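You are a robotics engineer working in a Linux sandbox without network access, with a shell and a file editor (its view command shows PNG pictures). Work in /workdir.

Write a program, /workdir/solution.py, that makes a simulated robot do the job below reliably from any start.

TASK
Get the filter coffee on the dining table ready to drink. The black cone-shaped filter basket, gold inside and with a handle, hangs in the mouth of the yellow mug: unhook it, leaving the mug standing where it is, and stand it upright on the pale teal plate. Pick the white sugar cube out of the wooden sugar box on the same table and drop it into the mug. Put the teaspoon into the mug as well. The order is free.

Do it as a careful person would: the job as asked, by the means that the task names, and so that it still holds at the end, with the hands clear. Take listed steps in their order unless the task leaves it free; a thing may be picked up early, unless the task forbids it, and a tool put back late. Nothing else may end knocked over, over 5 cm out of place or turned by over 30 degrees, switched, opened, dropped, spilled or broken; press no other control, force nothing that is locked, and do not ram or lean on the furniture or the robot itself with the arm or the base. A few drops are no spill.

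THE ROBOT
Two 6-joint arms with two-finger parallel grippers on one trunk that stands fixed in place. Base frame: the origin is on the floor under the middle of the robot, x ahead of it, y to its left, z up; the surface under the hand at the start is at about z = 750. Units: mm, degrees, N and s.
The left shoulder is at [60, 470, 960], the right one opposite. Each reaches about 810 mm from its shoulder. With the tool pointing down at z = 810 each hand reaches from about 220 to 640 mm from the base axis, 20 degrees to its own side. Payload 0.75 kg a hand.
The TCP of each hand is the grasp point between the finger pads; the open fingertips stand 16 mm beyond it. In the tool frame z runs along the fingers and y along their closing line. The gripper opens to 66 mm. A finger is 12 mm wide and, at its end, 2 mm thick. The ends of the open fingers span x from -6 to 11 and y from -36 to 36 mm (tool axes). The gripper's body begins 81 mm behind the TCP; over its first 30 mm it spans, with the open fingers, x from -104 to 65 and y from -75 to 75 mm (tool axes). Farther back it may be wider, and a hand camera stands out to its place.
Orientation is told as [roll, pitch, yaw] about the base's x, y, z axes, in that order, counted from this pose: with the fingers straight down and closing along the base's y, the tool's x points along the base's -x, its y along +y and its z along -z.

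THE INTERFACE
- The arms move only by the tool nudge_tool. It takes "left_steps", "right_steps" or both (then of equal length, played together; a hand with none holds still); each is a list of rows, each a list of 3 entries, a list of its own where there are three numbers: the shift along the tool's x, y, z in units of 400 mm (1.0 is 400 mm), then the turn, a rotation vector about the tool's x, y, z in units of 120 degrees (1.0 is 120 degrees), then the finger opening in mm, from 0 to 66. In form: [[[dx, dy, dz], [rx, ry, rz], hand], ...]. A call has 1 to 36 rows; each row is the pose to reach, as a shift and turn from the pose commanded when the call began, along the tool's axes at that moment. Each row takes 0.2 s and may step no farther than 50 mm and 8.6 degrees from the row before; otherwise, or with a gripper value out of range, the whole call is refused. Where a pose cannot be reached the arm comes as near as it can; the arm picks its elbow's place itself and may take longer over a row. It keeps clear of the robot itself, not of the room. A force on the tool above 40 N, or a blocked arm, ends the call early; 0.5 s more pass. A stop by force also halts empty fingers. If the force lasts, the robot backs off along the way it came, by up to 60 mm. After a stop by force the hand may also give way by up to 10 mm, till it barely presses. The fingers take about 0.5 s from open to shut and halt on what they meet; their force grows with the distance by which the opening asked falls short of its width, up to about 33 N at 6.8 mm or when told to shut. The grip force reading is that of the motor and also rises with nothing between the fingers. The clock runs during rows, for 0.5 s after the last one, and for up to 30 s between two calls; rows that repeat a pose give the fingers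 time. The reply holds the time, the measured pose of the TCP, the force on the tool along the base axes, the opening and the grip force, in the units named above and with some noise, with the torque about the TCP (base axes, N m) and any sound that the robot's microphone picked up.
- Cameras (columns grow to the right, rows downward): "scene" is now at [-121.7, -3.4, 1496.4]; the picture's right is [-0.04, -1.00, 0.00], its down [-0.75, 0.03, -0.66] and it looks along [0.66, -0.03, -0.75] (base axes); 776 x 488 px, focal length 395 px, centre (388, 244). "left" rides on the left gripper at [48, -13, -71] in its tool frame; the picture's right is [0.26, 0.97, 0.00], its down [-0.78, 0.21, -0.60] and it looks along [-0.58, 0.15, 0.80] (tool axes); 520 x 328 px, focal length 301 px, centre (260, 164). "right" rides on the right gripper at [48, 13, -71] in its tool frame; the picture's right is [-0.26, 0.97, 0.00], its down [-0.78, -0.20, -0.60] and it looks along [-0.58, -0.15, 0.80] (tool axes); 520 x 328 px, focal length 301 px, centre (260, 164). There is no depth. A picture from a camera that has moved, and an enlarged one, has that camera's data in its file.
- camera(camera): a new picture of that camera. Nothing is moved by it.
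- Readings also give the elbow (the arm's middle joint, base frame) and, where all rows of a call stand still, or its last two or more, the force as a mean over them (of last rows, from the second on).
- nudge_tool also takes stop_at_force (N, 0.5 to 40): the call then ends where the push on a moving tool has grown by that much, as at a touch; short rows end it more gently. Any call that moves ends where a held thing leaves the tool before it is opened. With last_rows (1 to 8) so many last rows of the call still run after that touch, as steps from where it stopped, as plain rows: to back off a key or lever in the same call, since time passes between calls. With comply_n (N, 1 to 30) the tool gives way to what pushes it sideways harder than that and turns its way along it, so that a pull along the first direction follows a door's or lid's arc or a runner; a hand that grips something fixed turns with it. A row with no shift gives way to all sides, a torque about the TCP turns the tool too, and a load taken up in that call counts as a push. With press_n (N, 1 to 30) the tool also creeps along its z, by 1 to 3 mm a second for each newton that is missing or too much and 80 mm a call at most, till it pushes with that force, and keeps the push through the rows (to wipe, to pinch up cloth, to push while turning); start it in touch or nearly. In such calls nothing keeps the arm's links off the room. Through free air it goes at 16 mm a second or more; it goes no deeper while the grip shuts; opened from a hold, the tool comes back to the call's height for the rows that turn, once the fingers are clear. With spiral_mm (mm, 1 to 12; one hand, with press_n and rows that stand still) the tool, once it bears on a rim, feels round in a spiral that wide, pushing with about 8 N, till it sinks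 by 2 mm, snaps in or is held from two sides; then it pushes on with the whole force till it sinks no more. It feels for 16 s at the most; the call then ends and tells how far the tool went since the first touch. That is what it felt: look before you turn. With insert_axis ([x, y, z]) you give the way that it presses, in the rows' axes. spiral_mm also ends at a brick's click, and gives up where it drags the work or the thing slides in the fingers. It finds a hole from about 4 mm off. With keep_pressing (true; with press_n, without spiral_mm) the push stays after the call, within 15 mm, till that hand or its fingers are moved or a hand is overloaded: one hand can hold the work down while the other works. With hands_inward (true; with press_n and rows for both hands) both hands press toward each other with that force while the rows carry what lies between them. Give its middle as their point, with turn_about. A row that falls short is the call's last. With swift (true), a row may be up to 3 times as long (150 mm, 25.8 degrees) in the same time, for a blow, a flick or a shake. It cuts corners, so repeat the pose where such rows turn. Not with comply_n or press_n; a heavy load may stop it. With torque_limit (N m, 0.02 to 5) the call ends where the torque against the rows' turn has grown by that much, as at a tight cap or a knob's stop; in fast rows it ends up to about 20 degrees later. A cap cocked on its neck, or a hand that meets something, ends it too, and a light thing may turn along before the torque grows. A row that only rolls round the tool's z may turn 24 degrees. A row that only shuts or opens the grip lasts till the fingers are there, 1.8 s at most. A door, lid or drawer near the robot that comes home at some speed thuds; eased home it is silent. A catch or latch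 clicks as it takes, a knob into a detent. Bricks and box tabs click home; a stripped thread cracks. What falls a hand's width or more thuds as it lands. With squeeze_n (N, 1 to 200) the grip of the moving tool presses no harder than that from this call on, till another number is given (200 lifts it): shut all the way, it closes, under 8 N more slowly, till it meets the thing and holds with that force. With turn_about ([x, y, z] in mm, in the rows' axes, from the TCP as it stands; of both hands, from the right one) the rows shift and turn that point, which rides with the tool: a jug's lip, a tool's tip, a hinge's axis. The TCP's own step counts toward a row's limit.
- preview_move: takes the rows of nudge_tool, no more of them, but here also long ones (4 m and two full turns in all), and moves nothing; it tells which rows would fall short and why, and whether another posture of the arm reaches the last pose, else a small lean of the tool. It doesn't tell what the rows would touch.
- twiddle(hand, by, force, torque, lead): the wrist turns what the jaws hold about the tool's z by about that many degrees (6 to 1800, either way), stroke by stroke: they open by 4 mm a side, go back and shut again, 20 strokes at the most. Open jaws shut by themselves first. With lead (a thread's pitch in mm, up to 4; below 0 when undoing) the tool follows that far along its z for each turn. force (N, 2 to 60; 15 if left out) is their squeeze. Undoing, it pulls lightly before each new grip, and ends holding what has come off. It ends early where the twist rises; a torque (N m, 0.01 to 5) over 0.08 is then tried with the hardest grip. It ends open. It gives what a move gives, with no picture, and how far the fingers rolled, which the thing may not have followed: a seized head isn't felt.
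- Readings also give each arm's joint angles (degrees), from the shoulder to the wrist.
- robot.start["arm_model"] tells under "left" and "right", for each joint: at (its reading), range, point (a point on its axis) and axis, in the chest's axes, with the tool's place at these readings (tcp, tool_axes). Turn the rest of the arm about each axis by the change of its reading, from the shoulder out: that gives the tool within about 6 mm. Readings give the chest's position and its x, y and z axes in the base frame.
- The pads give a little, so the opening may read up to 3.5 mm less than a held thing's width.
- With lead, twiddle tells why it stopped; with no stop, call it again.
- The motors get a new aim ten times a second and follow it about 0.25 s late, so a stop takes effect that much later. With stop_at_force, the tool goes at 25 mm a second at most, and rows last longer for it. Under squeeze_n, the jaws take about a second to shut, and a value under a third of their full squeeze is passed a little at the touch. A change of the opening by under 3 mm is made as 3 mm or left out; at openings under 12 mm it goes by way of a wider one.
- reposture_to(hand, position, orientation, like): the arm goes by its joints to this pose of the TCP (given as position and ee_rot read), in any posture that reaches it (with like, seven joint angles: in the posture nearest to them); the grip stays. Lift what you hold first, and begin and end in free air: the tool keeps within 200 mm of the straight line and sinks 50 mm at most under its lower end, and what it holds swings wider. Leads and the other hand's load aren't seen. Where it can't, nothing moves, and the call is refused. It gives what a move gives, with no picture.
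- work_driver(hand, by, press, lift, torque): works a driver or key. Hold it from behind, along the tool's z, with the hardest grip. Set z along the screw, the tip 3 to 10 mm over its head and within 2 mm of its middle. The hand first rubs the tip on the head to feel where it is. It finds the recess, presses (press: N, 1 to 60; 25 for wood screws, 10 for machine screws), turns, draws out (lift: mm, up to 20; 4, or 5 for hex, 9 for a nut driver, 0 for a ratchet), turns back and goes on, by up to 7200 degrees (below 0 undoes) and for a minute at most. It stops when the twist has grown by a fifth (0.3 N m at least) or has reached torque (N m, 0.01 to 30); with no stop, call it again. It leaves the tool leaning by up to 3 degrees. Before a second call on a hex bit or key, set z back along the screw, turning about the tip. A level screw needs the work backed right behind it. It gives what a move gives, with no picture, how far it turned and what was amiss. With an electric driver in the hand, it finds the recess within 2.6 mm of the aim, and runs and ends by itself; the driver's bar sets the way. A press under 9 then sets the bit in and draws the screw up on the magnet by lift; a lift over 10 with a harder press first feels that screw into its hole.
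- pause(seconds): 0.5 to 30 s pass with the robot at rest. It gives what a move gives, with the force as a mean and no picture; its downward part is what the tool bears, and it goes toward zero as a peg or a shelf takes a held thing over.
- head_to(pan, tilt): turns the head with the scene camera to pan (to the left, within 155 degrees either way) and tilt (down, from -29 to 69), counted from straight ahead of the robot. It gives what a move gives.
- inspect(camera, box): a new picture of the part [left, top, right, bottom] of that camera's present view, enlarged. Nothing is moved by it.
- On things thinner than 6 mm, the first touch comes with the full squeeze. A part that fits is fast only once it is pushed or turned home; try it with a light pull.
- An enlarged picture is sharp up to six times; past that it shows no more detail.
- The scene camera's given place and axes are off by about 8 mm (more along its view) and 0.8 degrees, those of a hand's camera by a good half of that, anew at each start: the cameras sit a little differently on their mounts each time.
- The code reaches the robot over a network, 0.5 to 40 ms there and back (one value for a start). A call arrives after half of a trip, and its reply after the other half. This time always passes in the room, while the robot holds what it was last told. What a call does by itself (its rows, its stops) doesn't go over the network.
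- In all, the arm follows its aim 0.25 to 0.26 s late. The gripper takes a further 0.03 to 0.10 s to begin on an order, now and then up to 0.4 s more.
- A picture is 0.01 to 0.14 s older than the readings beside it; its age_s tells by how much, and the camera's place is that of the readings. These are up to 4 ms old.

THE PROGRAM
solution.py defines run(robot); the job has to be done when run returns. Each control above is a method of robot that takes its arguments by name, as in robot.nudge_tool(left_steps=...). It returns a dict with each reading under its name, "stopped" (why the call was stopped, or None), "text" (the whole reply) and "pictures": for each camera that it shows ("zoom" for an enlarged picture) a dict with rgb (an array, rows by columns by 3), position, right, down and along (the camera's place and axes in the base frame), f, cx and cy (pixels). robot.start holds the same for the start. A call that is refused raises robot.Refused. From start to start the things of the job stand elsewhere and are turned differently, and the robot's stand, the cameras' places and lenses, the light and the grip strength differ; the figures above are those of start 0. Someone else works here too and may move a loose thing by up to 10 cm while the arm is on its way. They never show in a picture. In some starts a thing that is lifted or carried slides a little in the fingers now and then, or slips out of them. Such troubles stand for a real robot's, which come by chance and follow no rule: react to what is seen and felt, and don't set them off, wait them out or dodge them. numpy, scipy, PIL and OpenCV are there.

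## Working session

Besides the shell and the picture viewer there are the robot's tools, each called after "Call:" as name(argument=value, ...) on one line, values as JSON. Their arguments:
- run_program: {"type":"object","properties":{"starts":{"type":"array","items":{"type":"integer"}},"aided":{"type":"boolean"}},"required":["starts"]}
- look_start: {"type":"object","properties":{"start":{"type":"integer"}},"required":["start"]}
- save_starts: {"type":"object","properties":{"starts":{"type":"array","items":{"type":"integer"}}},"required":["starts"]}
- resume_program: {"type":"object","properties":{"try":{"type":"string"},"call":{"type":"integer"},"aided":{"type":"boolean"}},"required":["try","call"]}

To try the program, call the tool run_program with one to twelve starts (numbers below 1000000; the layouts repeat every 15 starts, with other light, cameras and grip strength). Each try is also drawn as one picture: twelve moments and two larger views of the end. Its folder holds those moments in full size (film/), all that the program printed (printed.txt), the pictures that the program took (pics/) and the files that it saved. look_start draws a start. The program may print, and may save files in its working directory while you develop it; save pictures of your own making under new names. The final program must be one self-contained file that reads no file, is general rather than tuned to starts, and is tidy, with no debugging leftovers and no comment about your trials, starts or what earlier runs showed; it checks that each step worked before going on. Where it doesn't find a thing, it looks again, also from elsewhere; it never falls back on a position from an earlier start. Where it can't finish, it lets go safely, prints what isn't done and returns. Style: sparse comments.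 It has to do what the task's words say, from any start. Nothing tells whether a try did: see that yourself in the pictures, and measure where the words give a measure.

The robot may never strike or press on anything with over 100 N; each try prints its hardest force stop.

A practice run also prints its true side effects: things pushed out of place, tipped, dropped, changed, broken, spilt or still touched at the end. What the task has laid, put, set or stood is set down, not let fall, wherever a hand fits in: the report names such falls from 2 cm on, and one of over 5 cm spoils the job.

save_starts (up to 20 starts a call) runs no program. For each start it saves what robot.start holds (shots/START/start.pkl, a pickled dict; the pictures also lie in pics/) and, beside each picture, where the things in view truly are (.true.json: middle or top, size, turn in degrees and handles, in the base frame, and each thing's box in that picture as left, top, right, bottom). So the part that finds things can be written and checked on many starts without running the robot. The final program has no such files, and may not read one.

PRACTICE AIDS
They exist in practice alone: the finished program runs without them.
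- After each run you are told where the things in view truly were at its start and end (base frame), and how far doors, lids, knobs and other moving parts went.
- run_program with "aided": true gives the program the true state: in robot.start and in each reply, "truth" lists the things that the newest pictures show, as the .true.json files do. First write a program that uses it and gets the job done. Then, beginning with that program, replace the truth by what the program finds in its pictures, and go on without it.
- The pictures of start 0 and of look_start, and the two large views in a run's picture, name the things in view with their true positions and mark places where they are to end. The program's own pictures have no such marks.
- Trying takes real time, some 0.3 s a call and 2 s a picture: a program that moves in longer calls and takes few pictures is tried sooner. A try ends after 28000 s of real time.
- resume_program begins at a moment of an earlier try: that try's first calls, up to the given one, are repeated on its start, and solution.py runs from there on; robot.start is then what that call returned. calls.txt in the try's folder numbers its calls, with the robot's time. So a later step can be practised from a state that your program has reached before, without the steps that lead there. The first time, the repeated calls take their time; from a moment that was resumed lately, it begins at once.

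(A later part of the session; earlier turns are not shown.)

```bash
cd /workdir; cat w/p1_math.py w/p2_arm.py
```

```text
"""Lifts the filter basket off the mug onto the plate, then puts sugar cube and teaspoon into the mug.

Lengths are in mm, angles in degrees, places in the base frame.
"""
import contextlib
import itertools

import cv2
import numpy as np
from scipy.spatial.transform import Rotation

AHEAD, LEFT, UP = np.eye(3)
TABLE = 750.0
DOWNWARD = np.diag([-1.0, 1.0, -1.0])
TIP = np.array([2.7, 0.0, 16.0])  # middle of the fingertips, from the TCP


def norm(v):
    return np.linalg.norm(v, axis=-1)


def unit(v):
    return v / np.maximum(norm(v), 1e-9)[..., None]


def sin(angle):
    return np.sin(np.radians(angle))


def cos(angle):
    return np.cos(np.radians(angle))


def atan(y, x):
    return np.degrees(np.arctan2(y, x))


def acos(value):
    return np.degrees(np.arccos(np.clip(value, -1, 1)))


def wrap(angle, period=360):
    return (angle + period / 2) % period - period / 2


def heading(angle):
    return np.stack([cos(angle), sin(angle), np.zeros(np.shape(angle))], -1)


def bearing(v):
    return atan(v[..., 1], v[..., 0])


def turn(axis, angle=1.0):
    vector = np.asarray(angle, float)[..., None] * axis
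    return Rotation.from_rotvec(vector.reshape(-1, 3), degrees=True).as_matrix().reshape(vector.shape + (3,))


def turn_vector(R):
    return Rotation.from_matrix(R).as_rotvec(degrees=True)


def leaning(yaw, tilt):
    """Tool axes with the fingers leaning from straight down toward the heading yaw."""
    return turn(UP, yaw) @ turn(-LEFT, tilt) @ DOWNWARD


def combinations(*choices):
    return np.array(list(itertools.product(*choices)), float).T


def level_grid(xs, ys, height=0.0):
    return np.stack(np.meshgrid(xs, ys, [height]), -1)[:, :, 0]


def line(start, end, step, swing=7.0):
    """Places and axes along the straight way from one pose to another, without the first."""
    (p0, R0), (p1, R1) = start, end
    whole = turn_vector(R1 @ R0.T)
    count = int(max(1, np.ceil(norm(p1 - p0) / step), np.ceil(norm(whole) / swing)))
    share = np.arange(1, count + 1) / count
    return p0 + share[:, None] * (p1 - p0), turn(whole, share) @ R0


def best_of(cost, low, high, count=2500):
    """Random search for the values within bounds that cost least; gives them and their cost."""
    chance, low, high = np.random.default_rng(0), np.array(low, float), np.array(high, float)
    trials = chance.uniform(low, high, (count, len(low)))
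    for spread in (0.12, 0.08, 0.04, 0.02, 0.01, 0.005):
        best = trials[np.argsort(cost(trials))[:25]]
        trials = np.r_[best, chance.normal(best.repeat(20, 0), spread * (high - low)).clip(low, high)]
    costs = cost(trials)
    return trials[costs.argmin()], costs.min()


class Belief:
    """Joint Gaussian estimate of the places of the things and the errors of arms and cameras."""

    def __init__(self):
        self.mean, self.cov, self.part = np.zeros(0), np.zeros((0, 0)), {}

    def __getitem__(self, name):
        return self.mean[self.part[name]]

    def __setitem__(self, name, value):
        self.mean[self.part[name]] = value

    def add(self, name, spread):
        self.part[name] = len(self.mean) + np.arange(len(spread))
        self.mean, self.cov = np.pad(self.mean, (0, len(spread))), np.pad(self.cov, (0, len(spread)))
        self.loosen(name, spread)

    def loosen(self, name, spread):
        self.cov[self.part[name], self.part[name]] += np.square(spread)

    def restart(self, name, value, spread):
        self[name], self.cov[self.part[name]], self.cov[:, self.part[name]] = value, 0, 0
        self.loosen(name, spread)

    def state(self):
        return self.mean.copy(), self.cov.copy()

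    def linearise(self, measure, names):
        value = measure()
        slopes = np.zeros((len(value), len(self.mean)))
        for i in np.concatenate([self.part[name] for name in names]):
            self.mean[i] += 0.01
            slopes[:, i] = (measure() - value) / 0.01
            self.mean[i] -= 0.01
        return value, slopes

    def update(self, prior, misfits, names):
        """One step of an iterated Kalman update, for misfits in units of their noise."""
        (mean, cov), (value, slopes) = prior, self.linearise(misfits, names)
        self.cov = np.linalg.solve(np.eye(len(mean)) + cov @ slopes.T @ slopes, cov)
        self.mean = mean + self.cov @ slopes.T @ (slopes @ (self.mean - mean) - value)


class Arm:
    """Moves the middle of the fingertips to true poses, allowing for wrong readings and joint friction."""

    UPPER, FORE = 305.9, 300.0
    FROM_WRIST = TIP + [0, 0, 200]
    PLAY = np.array([0.14, 0, 0.4, 0.1, 0.15, 0.1])
    FLANGE = np.array([[0.0, 0, 1], [0, 1, 0], [-1, 0, 0]])

    def __init__(self, robot, side, belief):
        self.robot, self.side, self.belief = robot, side, belief
        self.sign = 1 if side == "left" else -1
        self.shoulder = np.array([60.0, 470.0 * self.sign, 960.0])
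        belief.add(side, [2, 2, 2, 3, 2, 3])  # shift of the tips, offsets of the wrist's joints
        self.note(robot.start)
        self.aim, self.sense, self.adrift = self.read, np.zeros(6), False
        self.opening = min(66.0, self.gap)

    def note(self, reply):
        R = Rotation.from_euler("xyz", reply[self.side + "_ee_rot"], degrees=True).as_matrix() @ DOWNWARD
        self.read = reply[self.side + "_position"] + R @ TIP, R
        self.angles = self.joints(*self.read)
        self.gap, self.reply = reply[self.side + "_finger_gap"], reply

    def joints(self, tip, R):
        wrist = tip - R @ self.FROM_WRIST - self.shoulder
        stretch, swing = norm(wrist), bearing(wrist)
        lift = 90 - acos(wrist[..., 2] / stretch)
        lift += acos((self.UPPER**2 + stretch**2 - self.FORE**2) / (2 * self.UPPER * stretch))
        elbow = -acos((stretch**2 - self.UPPER**2 - self.FORE**2) / (2 * self.UPPER * self.FORE))
        hand = turn(LEFT, lift + elbow) @ turn(UP, -swing) @ R @ self.FLANGE.T
        return np.stack([swing, lift, elbow, atan(hand[..., 1, 0], -hand[..., 2, 0]), acos(hand[..., 0, 0]),
                         atan(hand[..., 0, 1], hand[..., 0, 2])], -1)

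    def forward(self, angles):
        swing, lift, elbow, twist, bend, roll = np.moveaxis(angles, -1, 0)
        upper = turn(UP, swing) @ turn(-LEFT, lift)
        fore = upper @ turn(-LEFT, elbow)
        R = fore @ turn(AHEAD, twist) @ turn(LEFT, bend) @ turn(AHEAD, roll) @ self.FLANGE
        return self.shoulder + self.UPPER * upper[..., 0] + self.FORE * fore[..., 0] + R @ self.FROM_WRIST, R

    def errors(self):
        """Shift of the arm and offsets of its joints. The readings allow for part of what the wrist's offsets do."""
        *shift, twist, bend, roll = self.belief[self.side]
        return shift + np.array([3.5 * bend, -twist, 0]), np.array([-0.3 * twist, 0, 0, twist, bend, roll])

    def pose(self, angles=None):
        """True place of the fingertips and true tool axes at these readings of the joints."""
        shift, offsets = self.errors()
        tip, R = self.forward((self.angles if angles is None else angles) + offsets)
        return tip + shift, R

    def solve(self, tip, R):
        """Readings of the joints at a true pose."""
        shift, offsets = self.errors()
        return self.joints(tip - shift, R) - offsets

    @staticmethod
    def slack(angles):
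        """How far the joints are inside their useful ranges; negative outside."""
        swing, lift, elbow, twist, bend, roll = np.moveaxis(angles, -1, 0)
        return np.min([150 - abs(swing), 125 - lift, -20 - elbow, 148 + elbow, 105 - abs(twist), bend - 12,
                       120 - bend, 168 - abs(roll)], 0)

    def command(self, poses, **options):
        """Runs through poses as they are given; tells whether the arm ran to the end."""
        stations = [self.aim] + list(poses)
        fine = [pose for a, b in zip(stations, stations[1:]) for pose in zip(*line(a, b, 44, 8))]
        for first in range(0, len(fine), 36):
            part, (tip0, R0) = fine[first:first + 36], self.aim
            rows = [[((R0.T @ (tip - R @ TIP - tip0) + TIP) / 400).tolist(), (turn_vector(R0.T @ R) / 120).tolist(),
                     self.opening] for tip, R in part]
            reply = self.robot.nudge_tool(**{self.side + "_steps": rows}, **options)
            before, self.aim = self.read[0], part[-1]
            self.note(reply)
            self.belief.loosen(self.side, np.sqrt(norm(self.read[0] - before) / 100) * np.repeat([0.7, 0.08], 3))
            if reply["stopped"] or "out of reach" in reply["text"]:
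                self.aim, self.sense, self.adrift = self.read, np.zeros(6), True
                return False
        return True

    def realign(self):
        """After a move that ended early, makes sure that the commanded pose is the present one."""
        if self.adrift:
            place, angles, like = (self.reply[self.side + key] for key in ("_position", "_ee_rot", "_joint angles"))
            self.aim, self.sense, self.adrift = self.read, np.zeros(6), False
            with contextlib.suppress(self.robot.Refused):
                self.note(self.robot.reposture_to(hand=self.side, position=place, orientation=angles, like=like))

    def follow(self, path):
        """Runs through rows of joint angles, leading each joint by the play that its friction leaves."""
        lead, rows = self.joints(*self.aim) - self.angles, []
        for before, angles in zip([self.angles, *path], path):
            sense = np.where(abs(angles - before) > 0.07, np.sign(angles - before), self.sense)
            lead = lead + self.PLAY * (sense - self.sense) / 2
            lever = (self.UPPER * cos(angles[1]) + self.FORE * cos(angles[1] + angles[2])) / 560
            lifting = 0.3 + 1.6 * lever**2
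            if norm(angles - self.angles) > 30:
                lead = np.r_[0, lifting if sense[1] > 0 else -0.1, np.zeros(4)] + self.PLAY * sense / 2
            elif sense[1] != self.sense[1]:
                lead[1] = lifting if sense[1] > 0 else -0.1
            self.sense = sense
            rows.append(angles + lead)
        return self.command(zip(*self.forward(np.array(rows + rows[-1:]))))

    def glide(self, *stations, step=20):
        """Goes through true poses in straight lines."""
        stations = (self.pose(),) + stations
        return self.follow(np.concatenate([self.solve(*line(a, b, step)) for a, b in zip(stations, stations[1:])]))

    def shift(self, by, step=12):
        tip, R = self.pose()
        return self.glide((tip + by, R), step=step)

    def steer(self, tip, R, within=1.5, step=15):
        """Goes to a pose in a straight line and corrects what is missing; fails if something holds the hand up."""
        for attempt in range(4):
            miss = tip - self.pose()[0]
            if norm(miss) < within:
                break
            if attempt > 1 and miss[2] < -4 or not self.glide((tip, R), step=step):
                return False
        return True

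    def touch_down(self, tip, R, depth, step=2.5):
        """Sinks toward a place in short steps, to that depth beyond it, until it bears on something; then eases off."""
        stalls = 0
        while stalls < 2 and (height := self.pose()[0][2]) > tip[2] - depth:
            if not self.glide((np.r_[tip[:2], height - step], R)):
                return False
            stalls = stalls + 1 if height - self.pose()[0][2] < 0.35 * step else 0
        return stalls == 2 and self.command([(self.aim[0] + UP * 1.6 * step, self.aim[1])])

    def grip(self, opening):
        self.opening = float(opening)
        if not self.command([self.aim] * 2):
            self.command([self.aim] * 2)
        return self.gap

    @property
    def holding(self):
        return self.opening == 0 and self.gap > 1.2
```

```bash
cd /workdir; cat w/p3_things.py w/p4_see.py
```

```text
# Weights of log red, green and blue that give a step of about 1 into a thing across a clear edge.
ANY, LIGHT, DARK, YELLOW, TEAL, WOOD = range(6)
CONTRASTS = np.array([[3, 3, 3], [3, 3, 3], [-1, -1, -1], [2, 2, -4], [-16, 8, 8], [7, 0, -7]], np.float32)


def ring(radius, height):
    return heading(np.arange(0, 360, 7.5)) * radius + UP * height


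def rectangle(half, height):
    return np.array([[1, 1, 0], [-1, 1, 0], [-1, -1, 0], [1, -1, 0]]) * np.r_[half, 0] + UP * height


def silhouette(points, eye):
    toward = unit(eye - points.mean(0))
    right = unit(np.cross([0.01, 0.02, 1], toward))
    seen = (points - eye) @ np.c_[right, np.cross(toward, right), -toward]
    flat = seen[:, :2] / np.maximum(seen[:, 2:], 1)
    return points[cv2.convexHull(flat.astype(np.float32), returnPoints=False)[:, 0]]


def trace(corners, count, contrast):
    """Evenly spaced rows of point, direction and contrast, anticlockwise round a closed line."""
    steps = corners - np.roll(corners, 1, 0)
    ends = norm(steps).cumsum()
    marks = (np.arange(count) + 0.5) * ends[-1] / count
    i = np.searchsorted(ends, marks)
    return np.c_[corners[i] - unit(steps[i]) * (ends[i] - marks)[:, None], unit(steps[i]), np.full(count, contrast)]


def solid_distance(beside, above):
    return np.where((beside > 0) & (above > 0), np.hypot(beside, above), np.maximum(beside, above))


def cylinder_distance(points, radius, top):
    return solid_distance(norm(points[..., :2]) - radius, points[..., 2] - top)


class Thing:
    """A thing of known shape. Its place in the belief is the middle of its foot, two leans and a heading."""

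    SPREAD = 40, 40, 0.5, 0.3, 0.3, 20
    STEP, SYMMETRY, YAW_STEP = 3, 1, 1  # of the search
    ROUGH = 0.8  # error of the outline
    SHOWN, PROOF = 0.2, 0.5  # share of the outline that must be in view, and of that on edges
    STRICTER = 0.08, 0  # by how much both are higher when it is sought afresh

    def __init__(self, belief):
        self.name, self.belief, self.known = type(self).__name__.lower(), belief, False
        belief.add(self.name, self.SPREAD)

    def frame(self, place=None):
        place = self.belief[self.name] if place is None else place
        return place[:3], turn(np.r_[place[3:5], 0]) @ turn(UP, place[5])

    @property
    def origin(self):
        return self.belief[self.name][:3]

    def rests(self, spot):
        """Places and leans in which it may lie at a spot."""
        return [[*spot, 0, 0]]

    def examine(self, view):
        """Learns from a picture what the outline does not tell."""

    def placed(self, points):
        origin, R = self.frame()
        return origin + points @ R.T

    def distance(self, points):
        origin, R = self.frame()
        return self.own_distance((points - origin) @ R)

    def outline(self, eye, place=None, every=1):
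        """Points on the edges that show from there and their directions, in its own frame, and their contrasts."""
        origin, R = self.frame(place)
        rows = np.concatenate(self.edges((eye - origin) @ R))[every // 2::every]
        return rows[:, :3], rows[:, 3:6], rows[:, 6].astype(int)


class Basket(Thing):
    HEIGHT, RIM, FOOT, SLOPE = 80.5, 58.2, 42.2, 12
    BODY = np.r_[ring(59.5, HEIGHT), ring(FOOT, 0)]
    BULK = np.r_[BODY, ring(92, 30)]  # with the handle pointing any way
    SPREAD, STRICTER = (40, 40, 3, 4, 4, 0), (0.4, 0.12)
    handle = np.zeros(3)  # the way it points, in the basket's own frame; zero while unknown

    def examine(self, view):
        """The handle is where a black rivet shows in the gold wall."""
        outward, (origin, R) = heading(np.arange(0, 360, 2)), self.frame()
        wall = outward * 54.3 + UP * 70
        pixels = view.project(self.placed(np.array([wall - 2 * UP, wall, wall + 2 * UP])))
        shown = sample(view.open, pixels).min(0)
        gold = sample(view.logs @ CONTRASTS[YELLOW], pixels).mean(0) * shown
        inward = UP * sin(self.SLOPE) - outward * cos(self.SLOPE)
        facing = (unit((view.camera()[0] - origin) @ R - wall) * inward).sum(1) > 0.25
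        dip = (np.minimum(np.roll(gold, 4), np.roll(gold, -4)) - gold) * shown * facing
        if dip.max() > 0.6:
            self.handle = outward[dip.argmax()]

    def rests(self, spot):
        upright = [[*spot[:2], TABLE + height, 0, 0] for height in (Mug.HEIGHT, Plate.WELL)]
        return upright + [[*spot[:2], TABLE + self.FOOT * sin(lean), lean * cos(way), lean * sin(way)]
                          for lean in (26, 52, 90 - self.SLOPE) for way in range(0, 360, 780 // lean)]

    def edges(self, eye):
        mouth = [trace(ring(56.8, self.HEIGHT), 108, YELLOW)] * int(eye[2] > self.HEIGHT)
        return trace(silhouette(self.BODY, eye), 84, DARK), *mouth

    def own_distance(self, points):
        return cylinder_distance(points, 92, self.HEIGHT)


class Mug(Thing):
    HEIGHT, RADIUS = 92, 37.5
    BODY = np.r_[ring(RADIUS, HEIGHT - 1), ring(RADIUS, 3)]
    PROOF = 0.42

    def edges(self, eye):
        return trace(silhouette(self.BODY, eye), 108, YELLOW), trace(ring(36, self.HEIGHT), 48, ANY)

    def own_distance(self, points):
        """The handle may point any way: its circle is to be shunned, but is no bar."""
        handle = cylinder_distance(points, 74, 78)
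        return np.minimum(cylinder_distance(points, self.RADIUS, self.HEIGHT), np.maximum(handle, 3 + handle / 12))


class Plate(Thing):
    HEIGHT, WELL, RADIUS = 14.6, 6, 95
    BODY = ring(RADIUS, HEIGHT)

    def edges(self, eye):
        return [trace(self.BODY, 144, TEAL)]

    def own_distance(self, points):
        return cylinder_distance(points, self.RADIUS, self.HEIGHT)


class Box(Thing):
    HEIGHT, FLOOR = 54, 6
    OUTER, INNER = np.array([84.5, 54.1]), np.array([80, 48.6])
    BODY, MOUTH = np.r_[rectangle(OUTER, HEIGHT), rectangle(OUTER, 0)], rectangle(INNER, HEIGHT)
    STEP, SYMMETRY, YAW_STEP = 4, 180, 5

    def edges(self, eye):
        mouth = trace(self.MOUTH, 72, ANY)
        overhanging = np.cross(mouth[:, 3:6], eye - mouth[:, :3])[:, 2] < 0
        return trace(silhouette(self.BODY, eye), 108, WOOD), mouth[overhanging]

    def own_distance(self, points):
        return solid_distance(abs((abs(points[..., :2]) - self.INNER).max(-1) - 8) - 8, points[..., 2] - self.HEIGHT)


class Cube(Thing):
    """In place of leans it has two shares by which its sides are shorter, as when it lies on a narrow face."""

    HEIGHT, HALF = 12, 8
    SPREAD = 40, 40, 0.5, 0.1, 0.1, 20
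    BODY = np.r_[rectangle([HALF, HALF], HEIGHT), rectangle([HALF, HALF], 0)]
    STEP, SYMMETRY, YAW_STEP = 1.5, 90, 10
    ROUGH, SHOWN, PROOF, STRICTER = 0.4, 0.55, 0.6, (0.08, 0.05)

    def placed(self, points):
        less = self.belief[self.name][3:5]
        return super().placed(points * np.r_[1 - less, 1 + less.sum() * 2 * self.HALF / self.HEIGHT])

    def edges(self, eye):
        return trace(silhouette(self.BODY, eye), 48, ANY), trace(rectangle([7.6, 7.6], self.HEIGHT - 0.4), 48, LIGHT)

    def own_distance(self, points):
        return solid_distance((abs(points[..., :2]) - self.HALF).max(-1), points[..., 2] - self.HEIGHT)


class Spoon(Thing):
    HEIGHT, LENGTH = 7, 131
    BOWL = ring([20.2, 13, 0], 6.6) + [45.2, 0, 0]
    HANDLE = np.array([[25, -2.8], [25, 2.8], [-56, 5.7], [-65.5, 4.5], [-65.5, -4.5], [-56, -5.7]])
    HANDLE = np.c_[HANDLE, np.full(6, 2.3)]
    BODY = np.r_[BOWL, HANDLE]
    STEP, SYMMETRY, YAW_STEP = 2, 360, 4
    ROUGH, PROOF = 0.5, 0.7

    def edges(self, eye):
        return trace(self.BOWL, 54, ANY), trace(self.HANDLE, 96, ANY)


def sample(image, pixels):
    return cv2.remap(image, pixels.astype(np.float32), None, cv2.INTER_LINEAR)


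def slopes_of(image, blur):
    """Change across and down, scaled to the height of a sharp step."""
    smooth = cv2.GaussianBlur(image, (0, 0), blur)
    return [cv2.Sobel(smooth, -1, *way, scale=np.hypot(blur, 0.9) / 3.2) for way in ((1, 0), (0, 1))]


class View:
    """A picture, with the camera's true pose as a function of the belief."""

    def __init__(self, picture, camera, name):
        self.camera, self.name = camera, name
        self.logs = np.log(picture["rgb"].astype(np.float32) + 25)
        self.size = np.array(self.logs.shape[1::-1])
        self.focal, self.centre = picture["f"], np.array([picture["cx"], picture["cy"]]) - 0.5
        self.open = np.ones(self.size[::-1], np.uint8)

    def project(self, points, camera=None):
        eye, axes = camera or self.camera()
        seen = (points - eye) @ axes
        return self.centre + self.focal * seen[..., :2] / np.maximum(seen[..., 2:], 1)

    def scale(self, points):
        eye, axes = self.camera()
        return self.focal / np.maximum((points - eye) @ axes[:, 2], 30)

    def normals(self, points, directions):
        """Pixels of points on an outline, and the way into it."""
        pixels, farther = self.project(np.array([points, points + 0.1 * directions]))
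        return pixels, unit(farther - pixels) @ [[0, -1], [1, 0]]

    def paint(self, mask, corners, value):
        eye, axes = self.camera()
        depth = (corners - eye) @ axes[:, 2] - 5
        front, back = np.nonzero(np.outer(depth > 0, depth <= 0))
        cuts = corners[front] + (corners[back] - corners[front]) * (depth[front] / (depth[front] - depth[back]))[:, None]
        if depth.max() > 0:
            pixels = self.project(np.r_[corners[depth > 0], cuts])
            cv2.fillConvexPoly(mask, cv2.convexHull(pixels.round().astype(np.int32)), value)

    def box_round(self, points, margin):
        pixels, margins = self.project(points), margin * self.scale(points)[:, None]
        low = np.clip((pixels - margins).min(0), 0, self.size - 40)
        return np.r_[low, np.clip((pixels + margins).max(0), low + 40, self.size)].astype(int).tolist()

    def evidence(self, contrast, free, shrink, width):
        """For 16 ways into a thing: maps of how much each pixel speaks for or against such an edge near it."""
        image = cv2.resize(self.logs @ CONTRASTS[contrast], None, fx=shrink, fy=shrink, interpolation=cv2.INTER_AREA)
        free = cv2.resize(free, image.shape[::-1], interpolation=cv2.INTER_AREA)
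        across, down = slopes_of(image, 0.7)
        steep, way = np.hypot(across, down), np.arctan2(down, across)
        floor = 1.5 * np.median(steep)
        strength = np.clip((steep - floor) / (steep + 0.3), 0, 1) * (free > 0.99)
        maps = []
        for angle in np.arange(16, dtype=np.float32) * np.pi / 8:
            agreement = np.cos(way - angle)
            agreement = agreement * (agreement if contrast == ANY else agreement.clip(0))
            maps.append(cv2.dilate(strength * np.square(agreement**2), np.ones((width, width))))
        return [(maps[k] - np.maximum(maps[k - 4], maps[k - 12]) / 2 - 0.2) * free for k in range(16)]

    def search(self, thing, free, places, reach, unlikely):
        """Slides the outline over a grid round each of the places; gives the best scores and their places."""
        eye, axes = self.camera()
        pitch = thing.STEP * np.median(self.scale(places[:, :3] + UP * thing.HEIGHT))
        shrink = min(1, 4 / pitch)
        lens = np.r_[shrink * np.c_[self.focal * np.eye(2), self.centre + 0.5 - 0.5 / shrink], [UP]] @ axes.T
        marks = np.arange(-reach, reach + 0.1, thing.STEP)
        grid, maps, costs, found = level_grid(marks, marks), {}, {}, []
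        for place in places:
            origin, R = thing.frame(place)
            points, directions, contrasts = thing.outline(eye, place, every=3)
            points = origin + points @ R.T
            ways = (bearing(self.normals(points, directions @ R.T)[1]) / 22.5).round().astype(int) % 16
            scores = np.zeros(grid.shape[:2], np.float32)
            for point, way, contrast in zip(points + grid[0, 0] - eye, ways, contrasts):
                if contrast not in maps:
                    maps[contrast] = self.evidence(contrast, free, shrink, 5 if pitch > 3 else 3)
                warp = lens @ np.c_[AHEAD * thing.STEP, LEFT * thing.STEP, point]
                scores += cv2.warpPerspective(maps[contrast][way], warp, scores.shape, flags=cv2.WARP_INVERSE_MAP)
            if tuple(origin) not in costs:
                costs[tuple(origin)] = unlikely(thing, origin + grid)
            scores = scores / len(points) - costs[tuple(origin)]
            found.append((scores.max(), place + np.r_[grid.reshape(-1, 3)[scores.argmax()], 0, 0, 0]))
        return sorted(found, key=lambda match: -match[0])[:3]

    def match(self, thing, free, slopes, reach):
        """Finds the edge beside each point of the outline; gives their misfits and the shares seen and borne out."""
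        own, directions, contrasts = thing.outline(self.camera()[0])
        pixels, normals = self.normals(thing.placed(own), directions @ thing.frame()[1].T)
        scale = self.scale(thing.placed(own))
        rough = np.hypot(thing.ROUGH * scale, 0.7)
        reach = np.maximum(reach * scale, 3 * rough)
        shares = np.linspace(-1, 1, 61)
        probes = pixels[:, None] + (shares * reach[:, None])[..., None] * normals[:, None]
        across, down = ((sample(slope, probes) * CONTRASTS[contrasts][:, None]).sum(-1) for slope in slopes)
        inward = across * normals[:, :1] + down * normals[:, 1:]
        inward = np.where(contrasts[:, None] == ANY, abs(inward), inward)
        peaks = (inward >= np.roll(inward, 1, 1)) & (inward > np.roll(inward, -1, 1)) & (abs(shares) < 1)
        clear = sample(free, probes) > 0.99
        strength = (inward - abs(down * normals[:, :1] - across * normals[:, 1:])).clip(0) * peaks * clear
        chosen = (np.sqrt(strength) * np.exp(-shares**2)).argmax(1)
        rows = np.arange(len(own))
        edges, strength, miss = probes[rows, chosen], strength[rows, chosen], shares[chosen] * reach
        trust = strength.clip(0, 0.5) * 2 / (1 + (3 * miss / reach)**2)
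        weights = np.sqrt(trust * 16 / len(own)) / rough

        def misfits():
            return ((self.project(thing.placed(own)) - edges) * normals).sum(1) * weights

        borne_out = (strength > 0.25) & (abs(miss) < 1.5 * rough)
        return misfits, clear[:, 30].mean(), borne_out.sum() / max(1, clear[:, 30].sum())


def pose_of(picture):
    axes = Rotation.from_matrix(np.c_[picture["right"], picture["down"], picture["along"]]).as_matrix()
    return np.array(picture["position"], float), axes


class HandCamera:
    """Knows where a camera sits on its hand, from how the fingers look in its pictures."""

    def __init__(self, arm):
        self.arm, self.whole = arm, arm.robot.start["pictures"][arm.side]
        (eye, axes), (tip, R) = pose_of(self.whole), arm.read
        self.told, self.axes = (eye - tip) @ R, R.T @ axes
        self.seat, self.seat_cost = self.told, 0

    def pose(self):
        tip, R = self.arm.pose()
        return tip + R @ self.seat, R @ self.axes

    def finger_corners(self, side):
        """Corners of a fingertip and the ways of the edges that run back from them, from the tips' middle."""
        corners = np.array([[5, 2.45, 0], [5, 0, 0], [-4.5, 0, 0], [-1.24, 2.04, -17.34]]) + LEFT * self.arm.gap / 2
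        ways = np.array([[0.21, 0.42, -1], [0.193, 0.108, -1], [-0.37, 0.1, -1]])
        return corners * [1, side, 1], ways * [1, side, 1]

    def seat_by_fingers(self, picture):
        view, lines = self.view(picture), []
        for side in (-1, 1):
            (outer, near, far, hole), (outer_way, near_way, far_way) = self.finger_corners(side)
            lines += [np.linspace(near, far, 10), np.linspace(outer, outer + 24 * outer_way, 16),
                      np.linspace(far, far + 26 * far_way, 16), np.linspace(hole, hole + 14 * far_way, 10),
                      np.linspace(hole, hole + 8 * near_way, 8)]
        points = np.concatenate([line[1:-1] for line in lines])
        farther = np.concatenate([line[2:] for line in lines])
        camera = self.told, self.axes
        normals = unit(view.project(farther, camera) - view.project(points, camera)) @ [[0, -1], [1, 0]]
        slopes = slopes_of(view.logs.mean(-1), 2.5)
        ways = np.array([self.axes[:, 0], self.axes[:, 1], -unit(self.told)])

        def cost(shifts):
            pixels = view.project(points - (shifts @ ways)[:, None], camera)
            inward = abs(sum(sample(slope, pixels) * normal for slope, normal in zip(slopes, normals.T)))
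            return -(inward / (inward + 0.3)).mean(-1)

        shift, least = best_of(cost, (-15, -15, -28), (15, 15, 28), 12000)
        if least < self.seat_cost:
            self.seat, self.seat_cost = self.told + shift @ ways, least

    def view(self, picture):
        view, (tip, R) = View(picture, self.pose, self.arm.side), self.arm.pose()
        for corners, ways in map(self.finger_corners, (-1, 1)):
            view.paint(view.open, tip + np.r_[corners, corners[:3] + ways * [[62], [80], [80]]] @ R.T, 0)
        return view
```

```bash
cd /workdir; cat w/p4_world.py; echo ------; cat w/dev.py; echo -----; cat w/cov2.py; echo -----; cat w/hack_slip.py; echo ----; cat w/ed.py; diff w/old/v4/p5_job.py w/p5_job.py; ls runs
```

```text
class World:
    """What is known of the things on the table, and the means of looking for them."""

    TILES = combinations((320, 520, 720), (-300, -100, 100, 300), (TABLE,)).T
    TILE = 110
    AREA = level_grid(np.arange(150, 1100, 5), np.arange(-600, 600, 5), TABLE)

    def __init__(self, robot):
        self.robot, self.belief, self.scene = robot, Belief(), robot.start["pictures"]["scene"]
        self.belief.add("scene", [8, 8, 8, 0.7, 0.7, 0.7])
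        self.arms = [Arm(robot, side, self.belief) for side in ("left", "right")]
        self.cameras = {arm: HandCamera(arm) for arm in self.arms}
        self.things = [kind(self.belief) for kind in (Basket, Mug, Box, Plate, Spoon, Cube)]
        self.basket, self.mug, self.box, self.plate, self.spoon, self.cube = self.things
        self.top = np.ones(self.AREA.shape[:2], np.float32)

    def clearance(self, points, ignore=()):
        room = [solid_distance(points[..., 0] - 180, points[..., 2] - 835)]
        room += [thing.distance(points) for thing in self.things[:4] if thing.known and thing not in ignore]
        return np.min(room, 0)

    def boxed(self, thing, spot):
        return thing is self.cube and spot[2] > TABLE + Box.FLOOR / 2

    def free(self, view, thing, spot):
        """Where in a picture the thing could show."""
        mask = np.full_like(view.open, not self.boxed(thing, spot))
        if self.boxed(thing, spot):
            view.paint(mask, self.box.placed(rectangle(Box.INNER - 2, Box.HEIGHT)), 1)
        else:
            for other in self.things[:self.things.index(thing)]:
                foot = other.HEIGHT / 3 * (thing is self.cube)  # the cube may lie in front of it
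                if other.known:
                    view.paint(mask, other.placed(np.maximum(other.BODY * 1.03, [-np.inf, -np.inf, foot])), 0)
        return cv2.erode(mask & view.open, np.ones((7, 7)), borderValue=0).astype(np.float32)

    def unlikely(self, thing, spots):
        """Penalty on places that are off the table, in the box's walls or away from where the thing was."""
        cost = 0.2 * (1 - sample(self.top, (spots - self.AREA[0, 0])[..., :2] / 5))
        if self.boxed(thing, spots[0, 0]):
            cost = cost + (self.box.distance(spots) < 3)
        return cost + thing.known * 0.001 * np.minimum(50, norm(spots - thing.origin))

    def search(self, view, thing, spots, reach):
        """Best matches near the spots, however it is turned; without spots, near where it is and as it is turned."""
        now = self.belief[thing.name]
        places = [[*rest, now[5]] for spot in spots for rest in thing.rests(spot)] or [now]
        count = int(min(180 if len(spots) else 12, thing.SYMMETRY / 2) / thing.YAW_STEP)
        turns = np.outer(np.arange(-count, count + 1), [0, 0, 0, 0, 0, thing.YAW_STEP])
        places = (np.array(places)[:, None] + turns).reshape(-1, 6)
        return view.search(thing, self.free(view, thing, places[0]), places, reach, self.unlikely)

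    def fit(self, view, thing, place):
        """Draws the outline from a place onto the edges near it, and leaves the belief as it was."""
        belief, before = self.belief, self.belief.state()
        free, slopes = self.free(view, thing, place), slopes_of(view.logs, 1.2)
        belief.restart(thing.name, place, thing.SPREAD)
        fresh = belief.state()
        for steps in (2.5, 2, 1.5, 1, 0.6, 0):
            misfits, shown, proof = view.match(thing, free, slopes, steps * thing.STEP)
            belief.update(fresh, misfits, (view.name, thing.name))
        after, (belief.mean, belief.cov) = belief.state(), before
        return (shown > thing.SHOWN) * proof * shown**0.25, shown, proof, misfits, after

    def see(self, view, thing, spots=(), reach=60):
        """Searches a picture for a thing and, if it is there, corrects the belief by it."""
        belief, matches = self.belief, self.search(view, thing, spots, reach)
        score = matches[0][0]
        places = [place for other, place in matches if other > score - 0.1] + [belief[thing.name]] * thing.known
        _, shown, proof, misfits, moved = max((self.fit(view, thing, place) for place in places), key=lambda fit: fit[0])
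        self.last = dict(score=score, seen=shown, borne=proof, surprise=0, place=moved[0][belief.part[thing.name]], known=thing.known)  # DEV
        least_shown, least_proof = np.multiply(thing.STRICTER, len(spots) > 0) + (thing.SHOWN, thing.PROOF)
        if shown < least_shown or proof < least_proof or score < 0.25 * shown * thing.PROOF:
            return False
        belief.loosen(thing.name, np.array(thing.SPREAD) / 60)
        before, belief.mean = belief.state(), moved[0].copy()
        surprise = -norm(misfits())**2
        for _ in range(3):
            belief.update(before, misfits, (view.name, thing.name))
        change = belief.mean - before[0]
        surprise += change @ np.linalg.pinv(before[1], hermitian=True) @ change + norm(misfits())**2
        self.last["surprise"] = surprise * thing.known  # DEV
        if surprise > 25 or not thing.known:
            belief.mean, belief.cov = moved
            belief.loosen(view.name, np.repeat([1.5, 0.2], 3) * (thing.known and view.name != "scene"))
        thing.known = True
        thing.examine(view)
        return True

    def picture(self, camera, box=None):
        if box is None:
            return self.robot.camera(camera=camera)["pictures"][camera]
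        return self.robot.inspect(camera=camera, box=box)["pictures"]["zoom"]

    def face_table(self):
        """Turns the head to the table and takes the largest bright patch for its top."""
        self.robot.head_to(pan=0, tilt=50)
        self.scene = self.picture("scene")
        view = self.scene_view(self.scene)
        red = sample(view.logs[..., 0], view.project(self.AREA))
        bright = cv2.erode((red > np.percentile(red, 80) - 0.3).astype(np.uint8), np.ones((7, 7)))
        patches = cv2.findContours(bright, cv2.RETR_EXTERNAL, cv2.CHAIN_APPROX_SIMPLE)[0]
        self.top = cv2.fillConvexPoly(0 * self.top, cv2.convexHull(max(patches, key=cv2.contourArea)), 1)

    def scene_view(self, picture):
        eye, axes = pose_of(picture)
        return View(picture, lambda: (eye + self.belief["scene"][:3], turn(self.belief["scene"][3:]) @ axes), "scene")

    def zoom(self, points, margin):
        return self.scene_view(self.picture("scene", self.scene_view(self.scene).box_round(points, margin)))

    def check(self, thing, spot=None):
        """Looks with the scene camera near a spot, or near where the thing was."""
        spot = thing.origin if spot is None else spot
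        reach = 80 if thing is self.cube else self.TILE
        view = self.zoom(np.array(thing.rests(spot))[:, :3] + UP * thing.HEIGHT / 2, reach + (0 if thing is self.cube else 25))
        return self.see(view, thing, [spot], reach)

    def find(self, thing):
        """Looks with the scene camera where the thing was, then all over the table."""
        if thing.known and self.check(thing):
            return True
        thing.known, view = False, self.zoom(self.TILES, self.TILE)
        for _ in range(3):
            spot = self.search(view, thing, self.TILES, self.TILE)[0][1][:3]
            if self.check(thing, spot):
                return True
            view.paint(view.open, spot + ring(self.TILE, 0), 0)
        return False

    def survey(self, arm):
        """Finds the errors of an arm and its camera from the open fingers and the large things in view."""
        camera, picture = self.cameras[arm], self.picture(arm.side)
        camera.seat_by_fingers(picture)
        view = camera.view(picture)
        return any([self.see(view, thing) for thing in self.things[:4] if thing.known and len(self.sight(arm, thing))])

    def sight(self, arm, thing):
        """The points of a thing's outline that a hand's camera should see; none if they are too few."""
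        view = self.cameras[arm].view(self.cameras[arm].whole)
        points = thing.placed(thing.outline(view.camera()[0])[0])
        shown = sample(self.free(view, thing, thing.origin), view.project(points)[None])[0] > 0.5
        return points[shown & (shown.mean() > 1.4 * thing.SHOWN)]

    def hand_zoom(self, arm, points, margin):
        camera = self.cameras[arm]
        return camera.view(self.picture(arm.side, camera.view(camera.whole).box_round(points, margin)))

    def confirm(self, arm, thing):
        """Follows a thing with a hand's camera; fails if it is not where it ought to show."""
        points = self.sight(arm, thing)
        return not len(points) or self.see(self.hand_zoom(arm, points, 22), thing)

    def mouth(self):
        """Brightness in and round the mouth of the mug, as the scene camera sees it."""
        middle = self.mug.origin + UP * Mug.HEIGHT
        view, marks = self.zoom(middle[None], 80), np.arange(-60, 60.0)
        logs = sample(view.logs[..., 0], view.project(middle + level_grid(marks, marks)))
        return cv2.GaussianBlur(logs - np.median(logs), (0, 0), 1.5)


------


import pickle, time, traceback
np.set_printoptions(precision=1, suppress=True, linewidth=200)
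class Log:
    def __init__(s,robot,verbose=True): s._r=robot; s.start=robot.start; s.Refused=robot.Refused; s.log=[('start',{},robot.start,None)]; s.v=verbose; s.truth=None; s.now={}; s._tag=None; s.see(robot.start)
    def tag(s,t): s._tag=t
    def see(s,r):
        if r.get('truth'):
            old=s.truth or {}; s.truth=dict(old)
            for t in r['truth']:
                o=s.now.get(t['name']); s.truth[t['name']]=t
                if o and (np.abs(np.array(o['centre'])-t['centre']).max()>1.5 or abs(o['tilt']-t['tilt'])>1 or abs(o['yaw']-t['yaw'])>2): print('      *',t['name'],t['centre'],'yaw',t['yaw'],'tilt',t['tilt'],t['foot_top_z']); s.now[t['name']]=t
                elif not o: s.now[t['name']]=t
    def __getattr__(s,n):
        f=getattr(s._r,n)
        def g(**kw):
            r=f(**kw); s.log.append((n,kw,r,s._tag))
            if s.v and n=='nudge_tool':
                for side in('left','right'):
                    if side+'_steps' in kw:
                        R=Rotation.from_euler("xyz", r[side + "_ee_rot"], degrees=True).as_matrix() @ DOWNWARD
                        print('  #%d t%.1f'%(len(s.log)-1,r['time']),side[0],len(kw[side+'_steps']),r[side+'_position']+R@TIP,r[side+'_ee_rot'],'F',r[side+'_ft_force'],'gap',r[side+'_finger_gap'],sys._getframe(2).f_code.co_name,sys._getframe(3).f_code.co_name,sys._getframe(4).f_code.co_name)
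            elif n in('camera','inspect'): print('  #%d'%(len(s.log)-1),n,kw['camera'],s._tag)
            s._tag=None
            if 'time' in r:
                t=[x for x in r['text'].split('\n') if not x.startswith(('left_','right_','chest','head','time','stops so far','stopped in')) and 'joints allow' not in x]
                if t or r['stopped']: print('  #%d !!'%(len(s.log)-1),r['stopped'],t)
            s.see(r); return r
        return g
    def save(s):
        out=[]
        for n,kw,r,tag in s.log:
            r=dict(r)
            if r.get('pictures'): r['pictures']={k:{**p,'rgb':cv2.imencode('.png',p['rgb'])[1]} for k,p in r['pictures'].items()}
            out.append((n,kw,r,tag))
        pickle.dump(out,open('log.pkl','wb'))
import sys, builtins
_trace=[]
def print(*a):
    t=' '.join(str(x) for x in a); _trace.append(t)
    if t.startswith(('Done','Not done','cpu','!')) or '!!' in t: builtins.print(t[:230])
_see=World.see
def see(w,v,t,spots=(),reach=60):
    ok=_see(w,v,t,spots,reach); L=w.last; n=len(w.robot.log)-1
    s='%d %s %s %s sc %.2f seen %.2f bo %.2f sur %.0f'%(n,v.name,t.name,'ok' if ok else 'NO',L['score'],L['seen'],L['borne'],L['surprise'])
    print('     SEE',s,w.belief[t.name] if ok else L['place'],w.belief[v.name])
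    im=(np.exp(v.logs)-25).round().clip(0,255).astype(np.uint8); place=w.belief[t.name] if ok else L['place']; o,R=t.frame(place)
    for u in v.project(o+t.outline(v.camera()[0],place,2)[0]@R.T):
        if abs(u).max()<3000: cv2.circle(im,tuple(np.round(u*16).astype(int).tolist()),20,(255,0,0),-1,cv2.LINE_AA,4)
    _rows.append(dict(i=n,cam=v.name,thing=t.name,ok=ok,tag='wide' if len(spots) else 'near',**L,err='',s=s,im=cv2.imencode('.jpg',im)[1]))
    return ok
World.see=see; _rows=[]
_run=run
def run(robot):
    robot=Log(robot)
    try: _run(robot)
    except Exception: print('!'+traceback.format_exc()); raise
    finally: robot.save(); pickle.dump(_rows,open('rows.pkl','wb')); print('cpu',round(time.process_time())); open('trace.txt','w').write('\n'.join(_trace))
-----
import sys,pickle,time; sys.path.insert(0,'w')
exec(open('w/all.py').read())
import builtins
def print(*a): pass
np.set_printoptions(precision=2,suppress=True,linewidth=200)
class Rb: start=pickle.load(open('shots/0/start.pkl','rb'))
def world(rng):
    j=Job(Rb); w=j.world; m=np.array([rng.choice([463,513,563]),rng.choice([-80,-30,20]),750.])
    pl=np.array([m[0]-150,m[1]+rng.uniform(190,300),750])
    for t,p in((w.mug,m),(w.box,m+[92,170,0]),(w.plate,pl),(w.basket,pl+UP*6)): w.belief[t.name]=[*p,0,0,0]; t.known=True
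    return j,w,m
if __name__=='__main__':
  rng=np.random.default_rng(0); t0=time.time()
  for mode in('moved','fell'):
    out=[]
    while len(out)<int(sys.argv[1]):
        j,w,m=world(rng)
        if mode=='moved': p=m+[-73,-150,0]+heading(rng.uniform(0,360))*rng.uniform(40,100); yaw=90+rng.uniform(-20,20)
        else: p=m+[rng.uniform(-110,30),rng.uniform(-170,-50),0]; yaw=rng.uniform(0,360)
        w.belief['spoon']=[*p,0,0,yaw]; w.spoon.known=True
        if (norm((w.spoon.placed(np.r_[Spoon.BODY,np.linspace([-65,0,0],[65,0,0],12)])-m)[:,:2])<40).any(): continue
        out.append((*(p-m)[:2],yaw,j.spoon_pinch()[0]))
    out=np.array(out); builtins.print(mode,'ok',(out[:,3]<1).mean(),'pick only',((out[:,3]>=1)&(out[:,3]<2.5)).mean(),time.time()-t0); builtins.print(out[out[:,3]>=1][:14].round(1).tolist())
-----

# practice only: opens the fingers part way through a carry, to try the recovery
_cmd=Arm.command; _slipped=set()
def command(self,poses,**o):
    poses=list(poses); f=sys._getframe(); names=[]
    while f: names.append(f.f_code.co_name); f=f.f_back
    what='basket' if 'carry_basket' in names else 'cube' if 'move_cube' in names and 'travel' in names else 'spoon' if 'move_spoon' in names and 'travel' in names else None
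    if self.holding and what in WHAT and what not in _slipped and len(poses)>5:
        _slipped.add(what); rng=np.random.default_rng([SEED,len(what),int(abs(self.robot.start['right_position'][0])*10)])
        k=int(len(poses)*rng.uniform(*WHAT[what])); (tip0,R0)=self.aim
        rows=[[((R0.T@(tip-R@TIP-tip0)+TIP)/400).tolist(),(turn_vector(R0.T@R)/120).tolist(),0. if i<k else 30.] for i,(tip,R) in enumerate(poses[:k+2])]
        self.note(self.robot.nudge_tool(**{self.side+'_steps':rows},swift=True)); self.aim=poses[:k+2][-1]
        print('! hack',what,k,len(poses),self.read[0]); _cmd(self,[self.aim]*2); self.gap=0
        return False
    return _cmd(self,poses,**o)
Arm.command=command
SEED=3; WHAT={'spoon':(0.15,0.85)}
----
def sub(p,*pairs):
    s=open(p).read()
    for a,b in zip(pairs[::2],pairs[1::2]):
        assert s.count(a)==1,(p,a,s.count(a)); s=s.replace(a,b)
    open(p,'w').write(s)
def between(p,a,b,new):
    s=open(p).read(); i=s.index(a); j=s.index(b,i) if b else len(s); open(p,'w').write(s[:i]+new+s[j:])
366,369c366,368
<     def move_spoon(self):
<         spoon, hands, plans = self.world.spoon, self.hands, []
<         origin, axes = spoon.frame()
<         tip = origin - axes[:, 0] * (self.SPOON_HOLD - Spoon.LENGTH / 2) + UP * 2
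---
>     def spoon_pinch(self):
>         origin, axes = self.world.spoon.frame()
>         tip, plans = origin - axes[:, 0] * (self.SPOON_HOLD - Spoon.LENGTH / 2) + UP * 2, [(9,)]
372c371
<             risk = max(hands.risk(arm, tip + shift, R, self.SPOON_GAP) for shift in (0, UP * 60, -90 * R[:, 2]))
---
>             risk = max(self.hands.risk(arm, tip + shift, R, self.SPOON_GAP) for shift in (0, UP * 60, -90 * R[:, 2]))
374,378c373,376
<                 plans.append((max(risk, self.dip_plan(arm, axes[:, 0] @ R)[0]) + len(plans) / 20, arm, R))
<                 print("spoon plan", arm.side, risk, plans[-1][0], flip, tilt, arm.solve(tip, R))  # DEV
<         if not plans:
<             return
<         _, arm, R = min(plans, key=lambda plan: plan[0])
---
>                 plans.append((max(risk, min(2, self.dip_plan(arm, axes[:, 0] @ R)[0])) + len(plans) / 20, arm, tip, R))
>         return min(plans, key=lambda plan: plan[0])
> 
>     def move_spoon(self):
002_start0
003_start0
003_start1
003_start6
004_start0
004_start1
004_start6
005_start1
006_start0
006_start10
007_start11
007_start12
007_start13
007_start14
007_start2
007_start25
007_start3
007_start4
007_start5
007_start7
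007_start8
007_start9
008_start1
009_start1
010_start0
010_start1
011_start10
011_start11
011_start12
011_start13
011_start2
011_start3
011_start4
011_start5
011_start6
011_start7
011_start8
011_start9
012_start0
012_start1
012_start10
012_start11
012_start12
012_start2
012_start3
012_start5
012_start7
012_start9
013_start0
013_start1
013_start12
013_start13
013_start3
013_start5
013_start7
013_start9
014_start0
014_start1
014_start12
014_start2
014_start3
014_start4
014_start5
014_start7
015_start5
016_start10
016_start11
016_start12
016_start13
016_start14
016_start3
016_start5
016_start6
016_start8
016_start9
017_start0
017_start1
017_start10
017_start11
017_start12
017_start14
017_start3
017_start6
rp_010_start0
rp_010_start1
rp_011_start10
rp_011_start11
rp_011_start12
rp_011_start13
rp_011_start2
rp_011_start3
rp_011_start4
rp_011_start5
rp_011_start6
rp_011_start7
rp_011_start8
rp_011_start9
```

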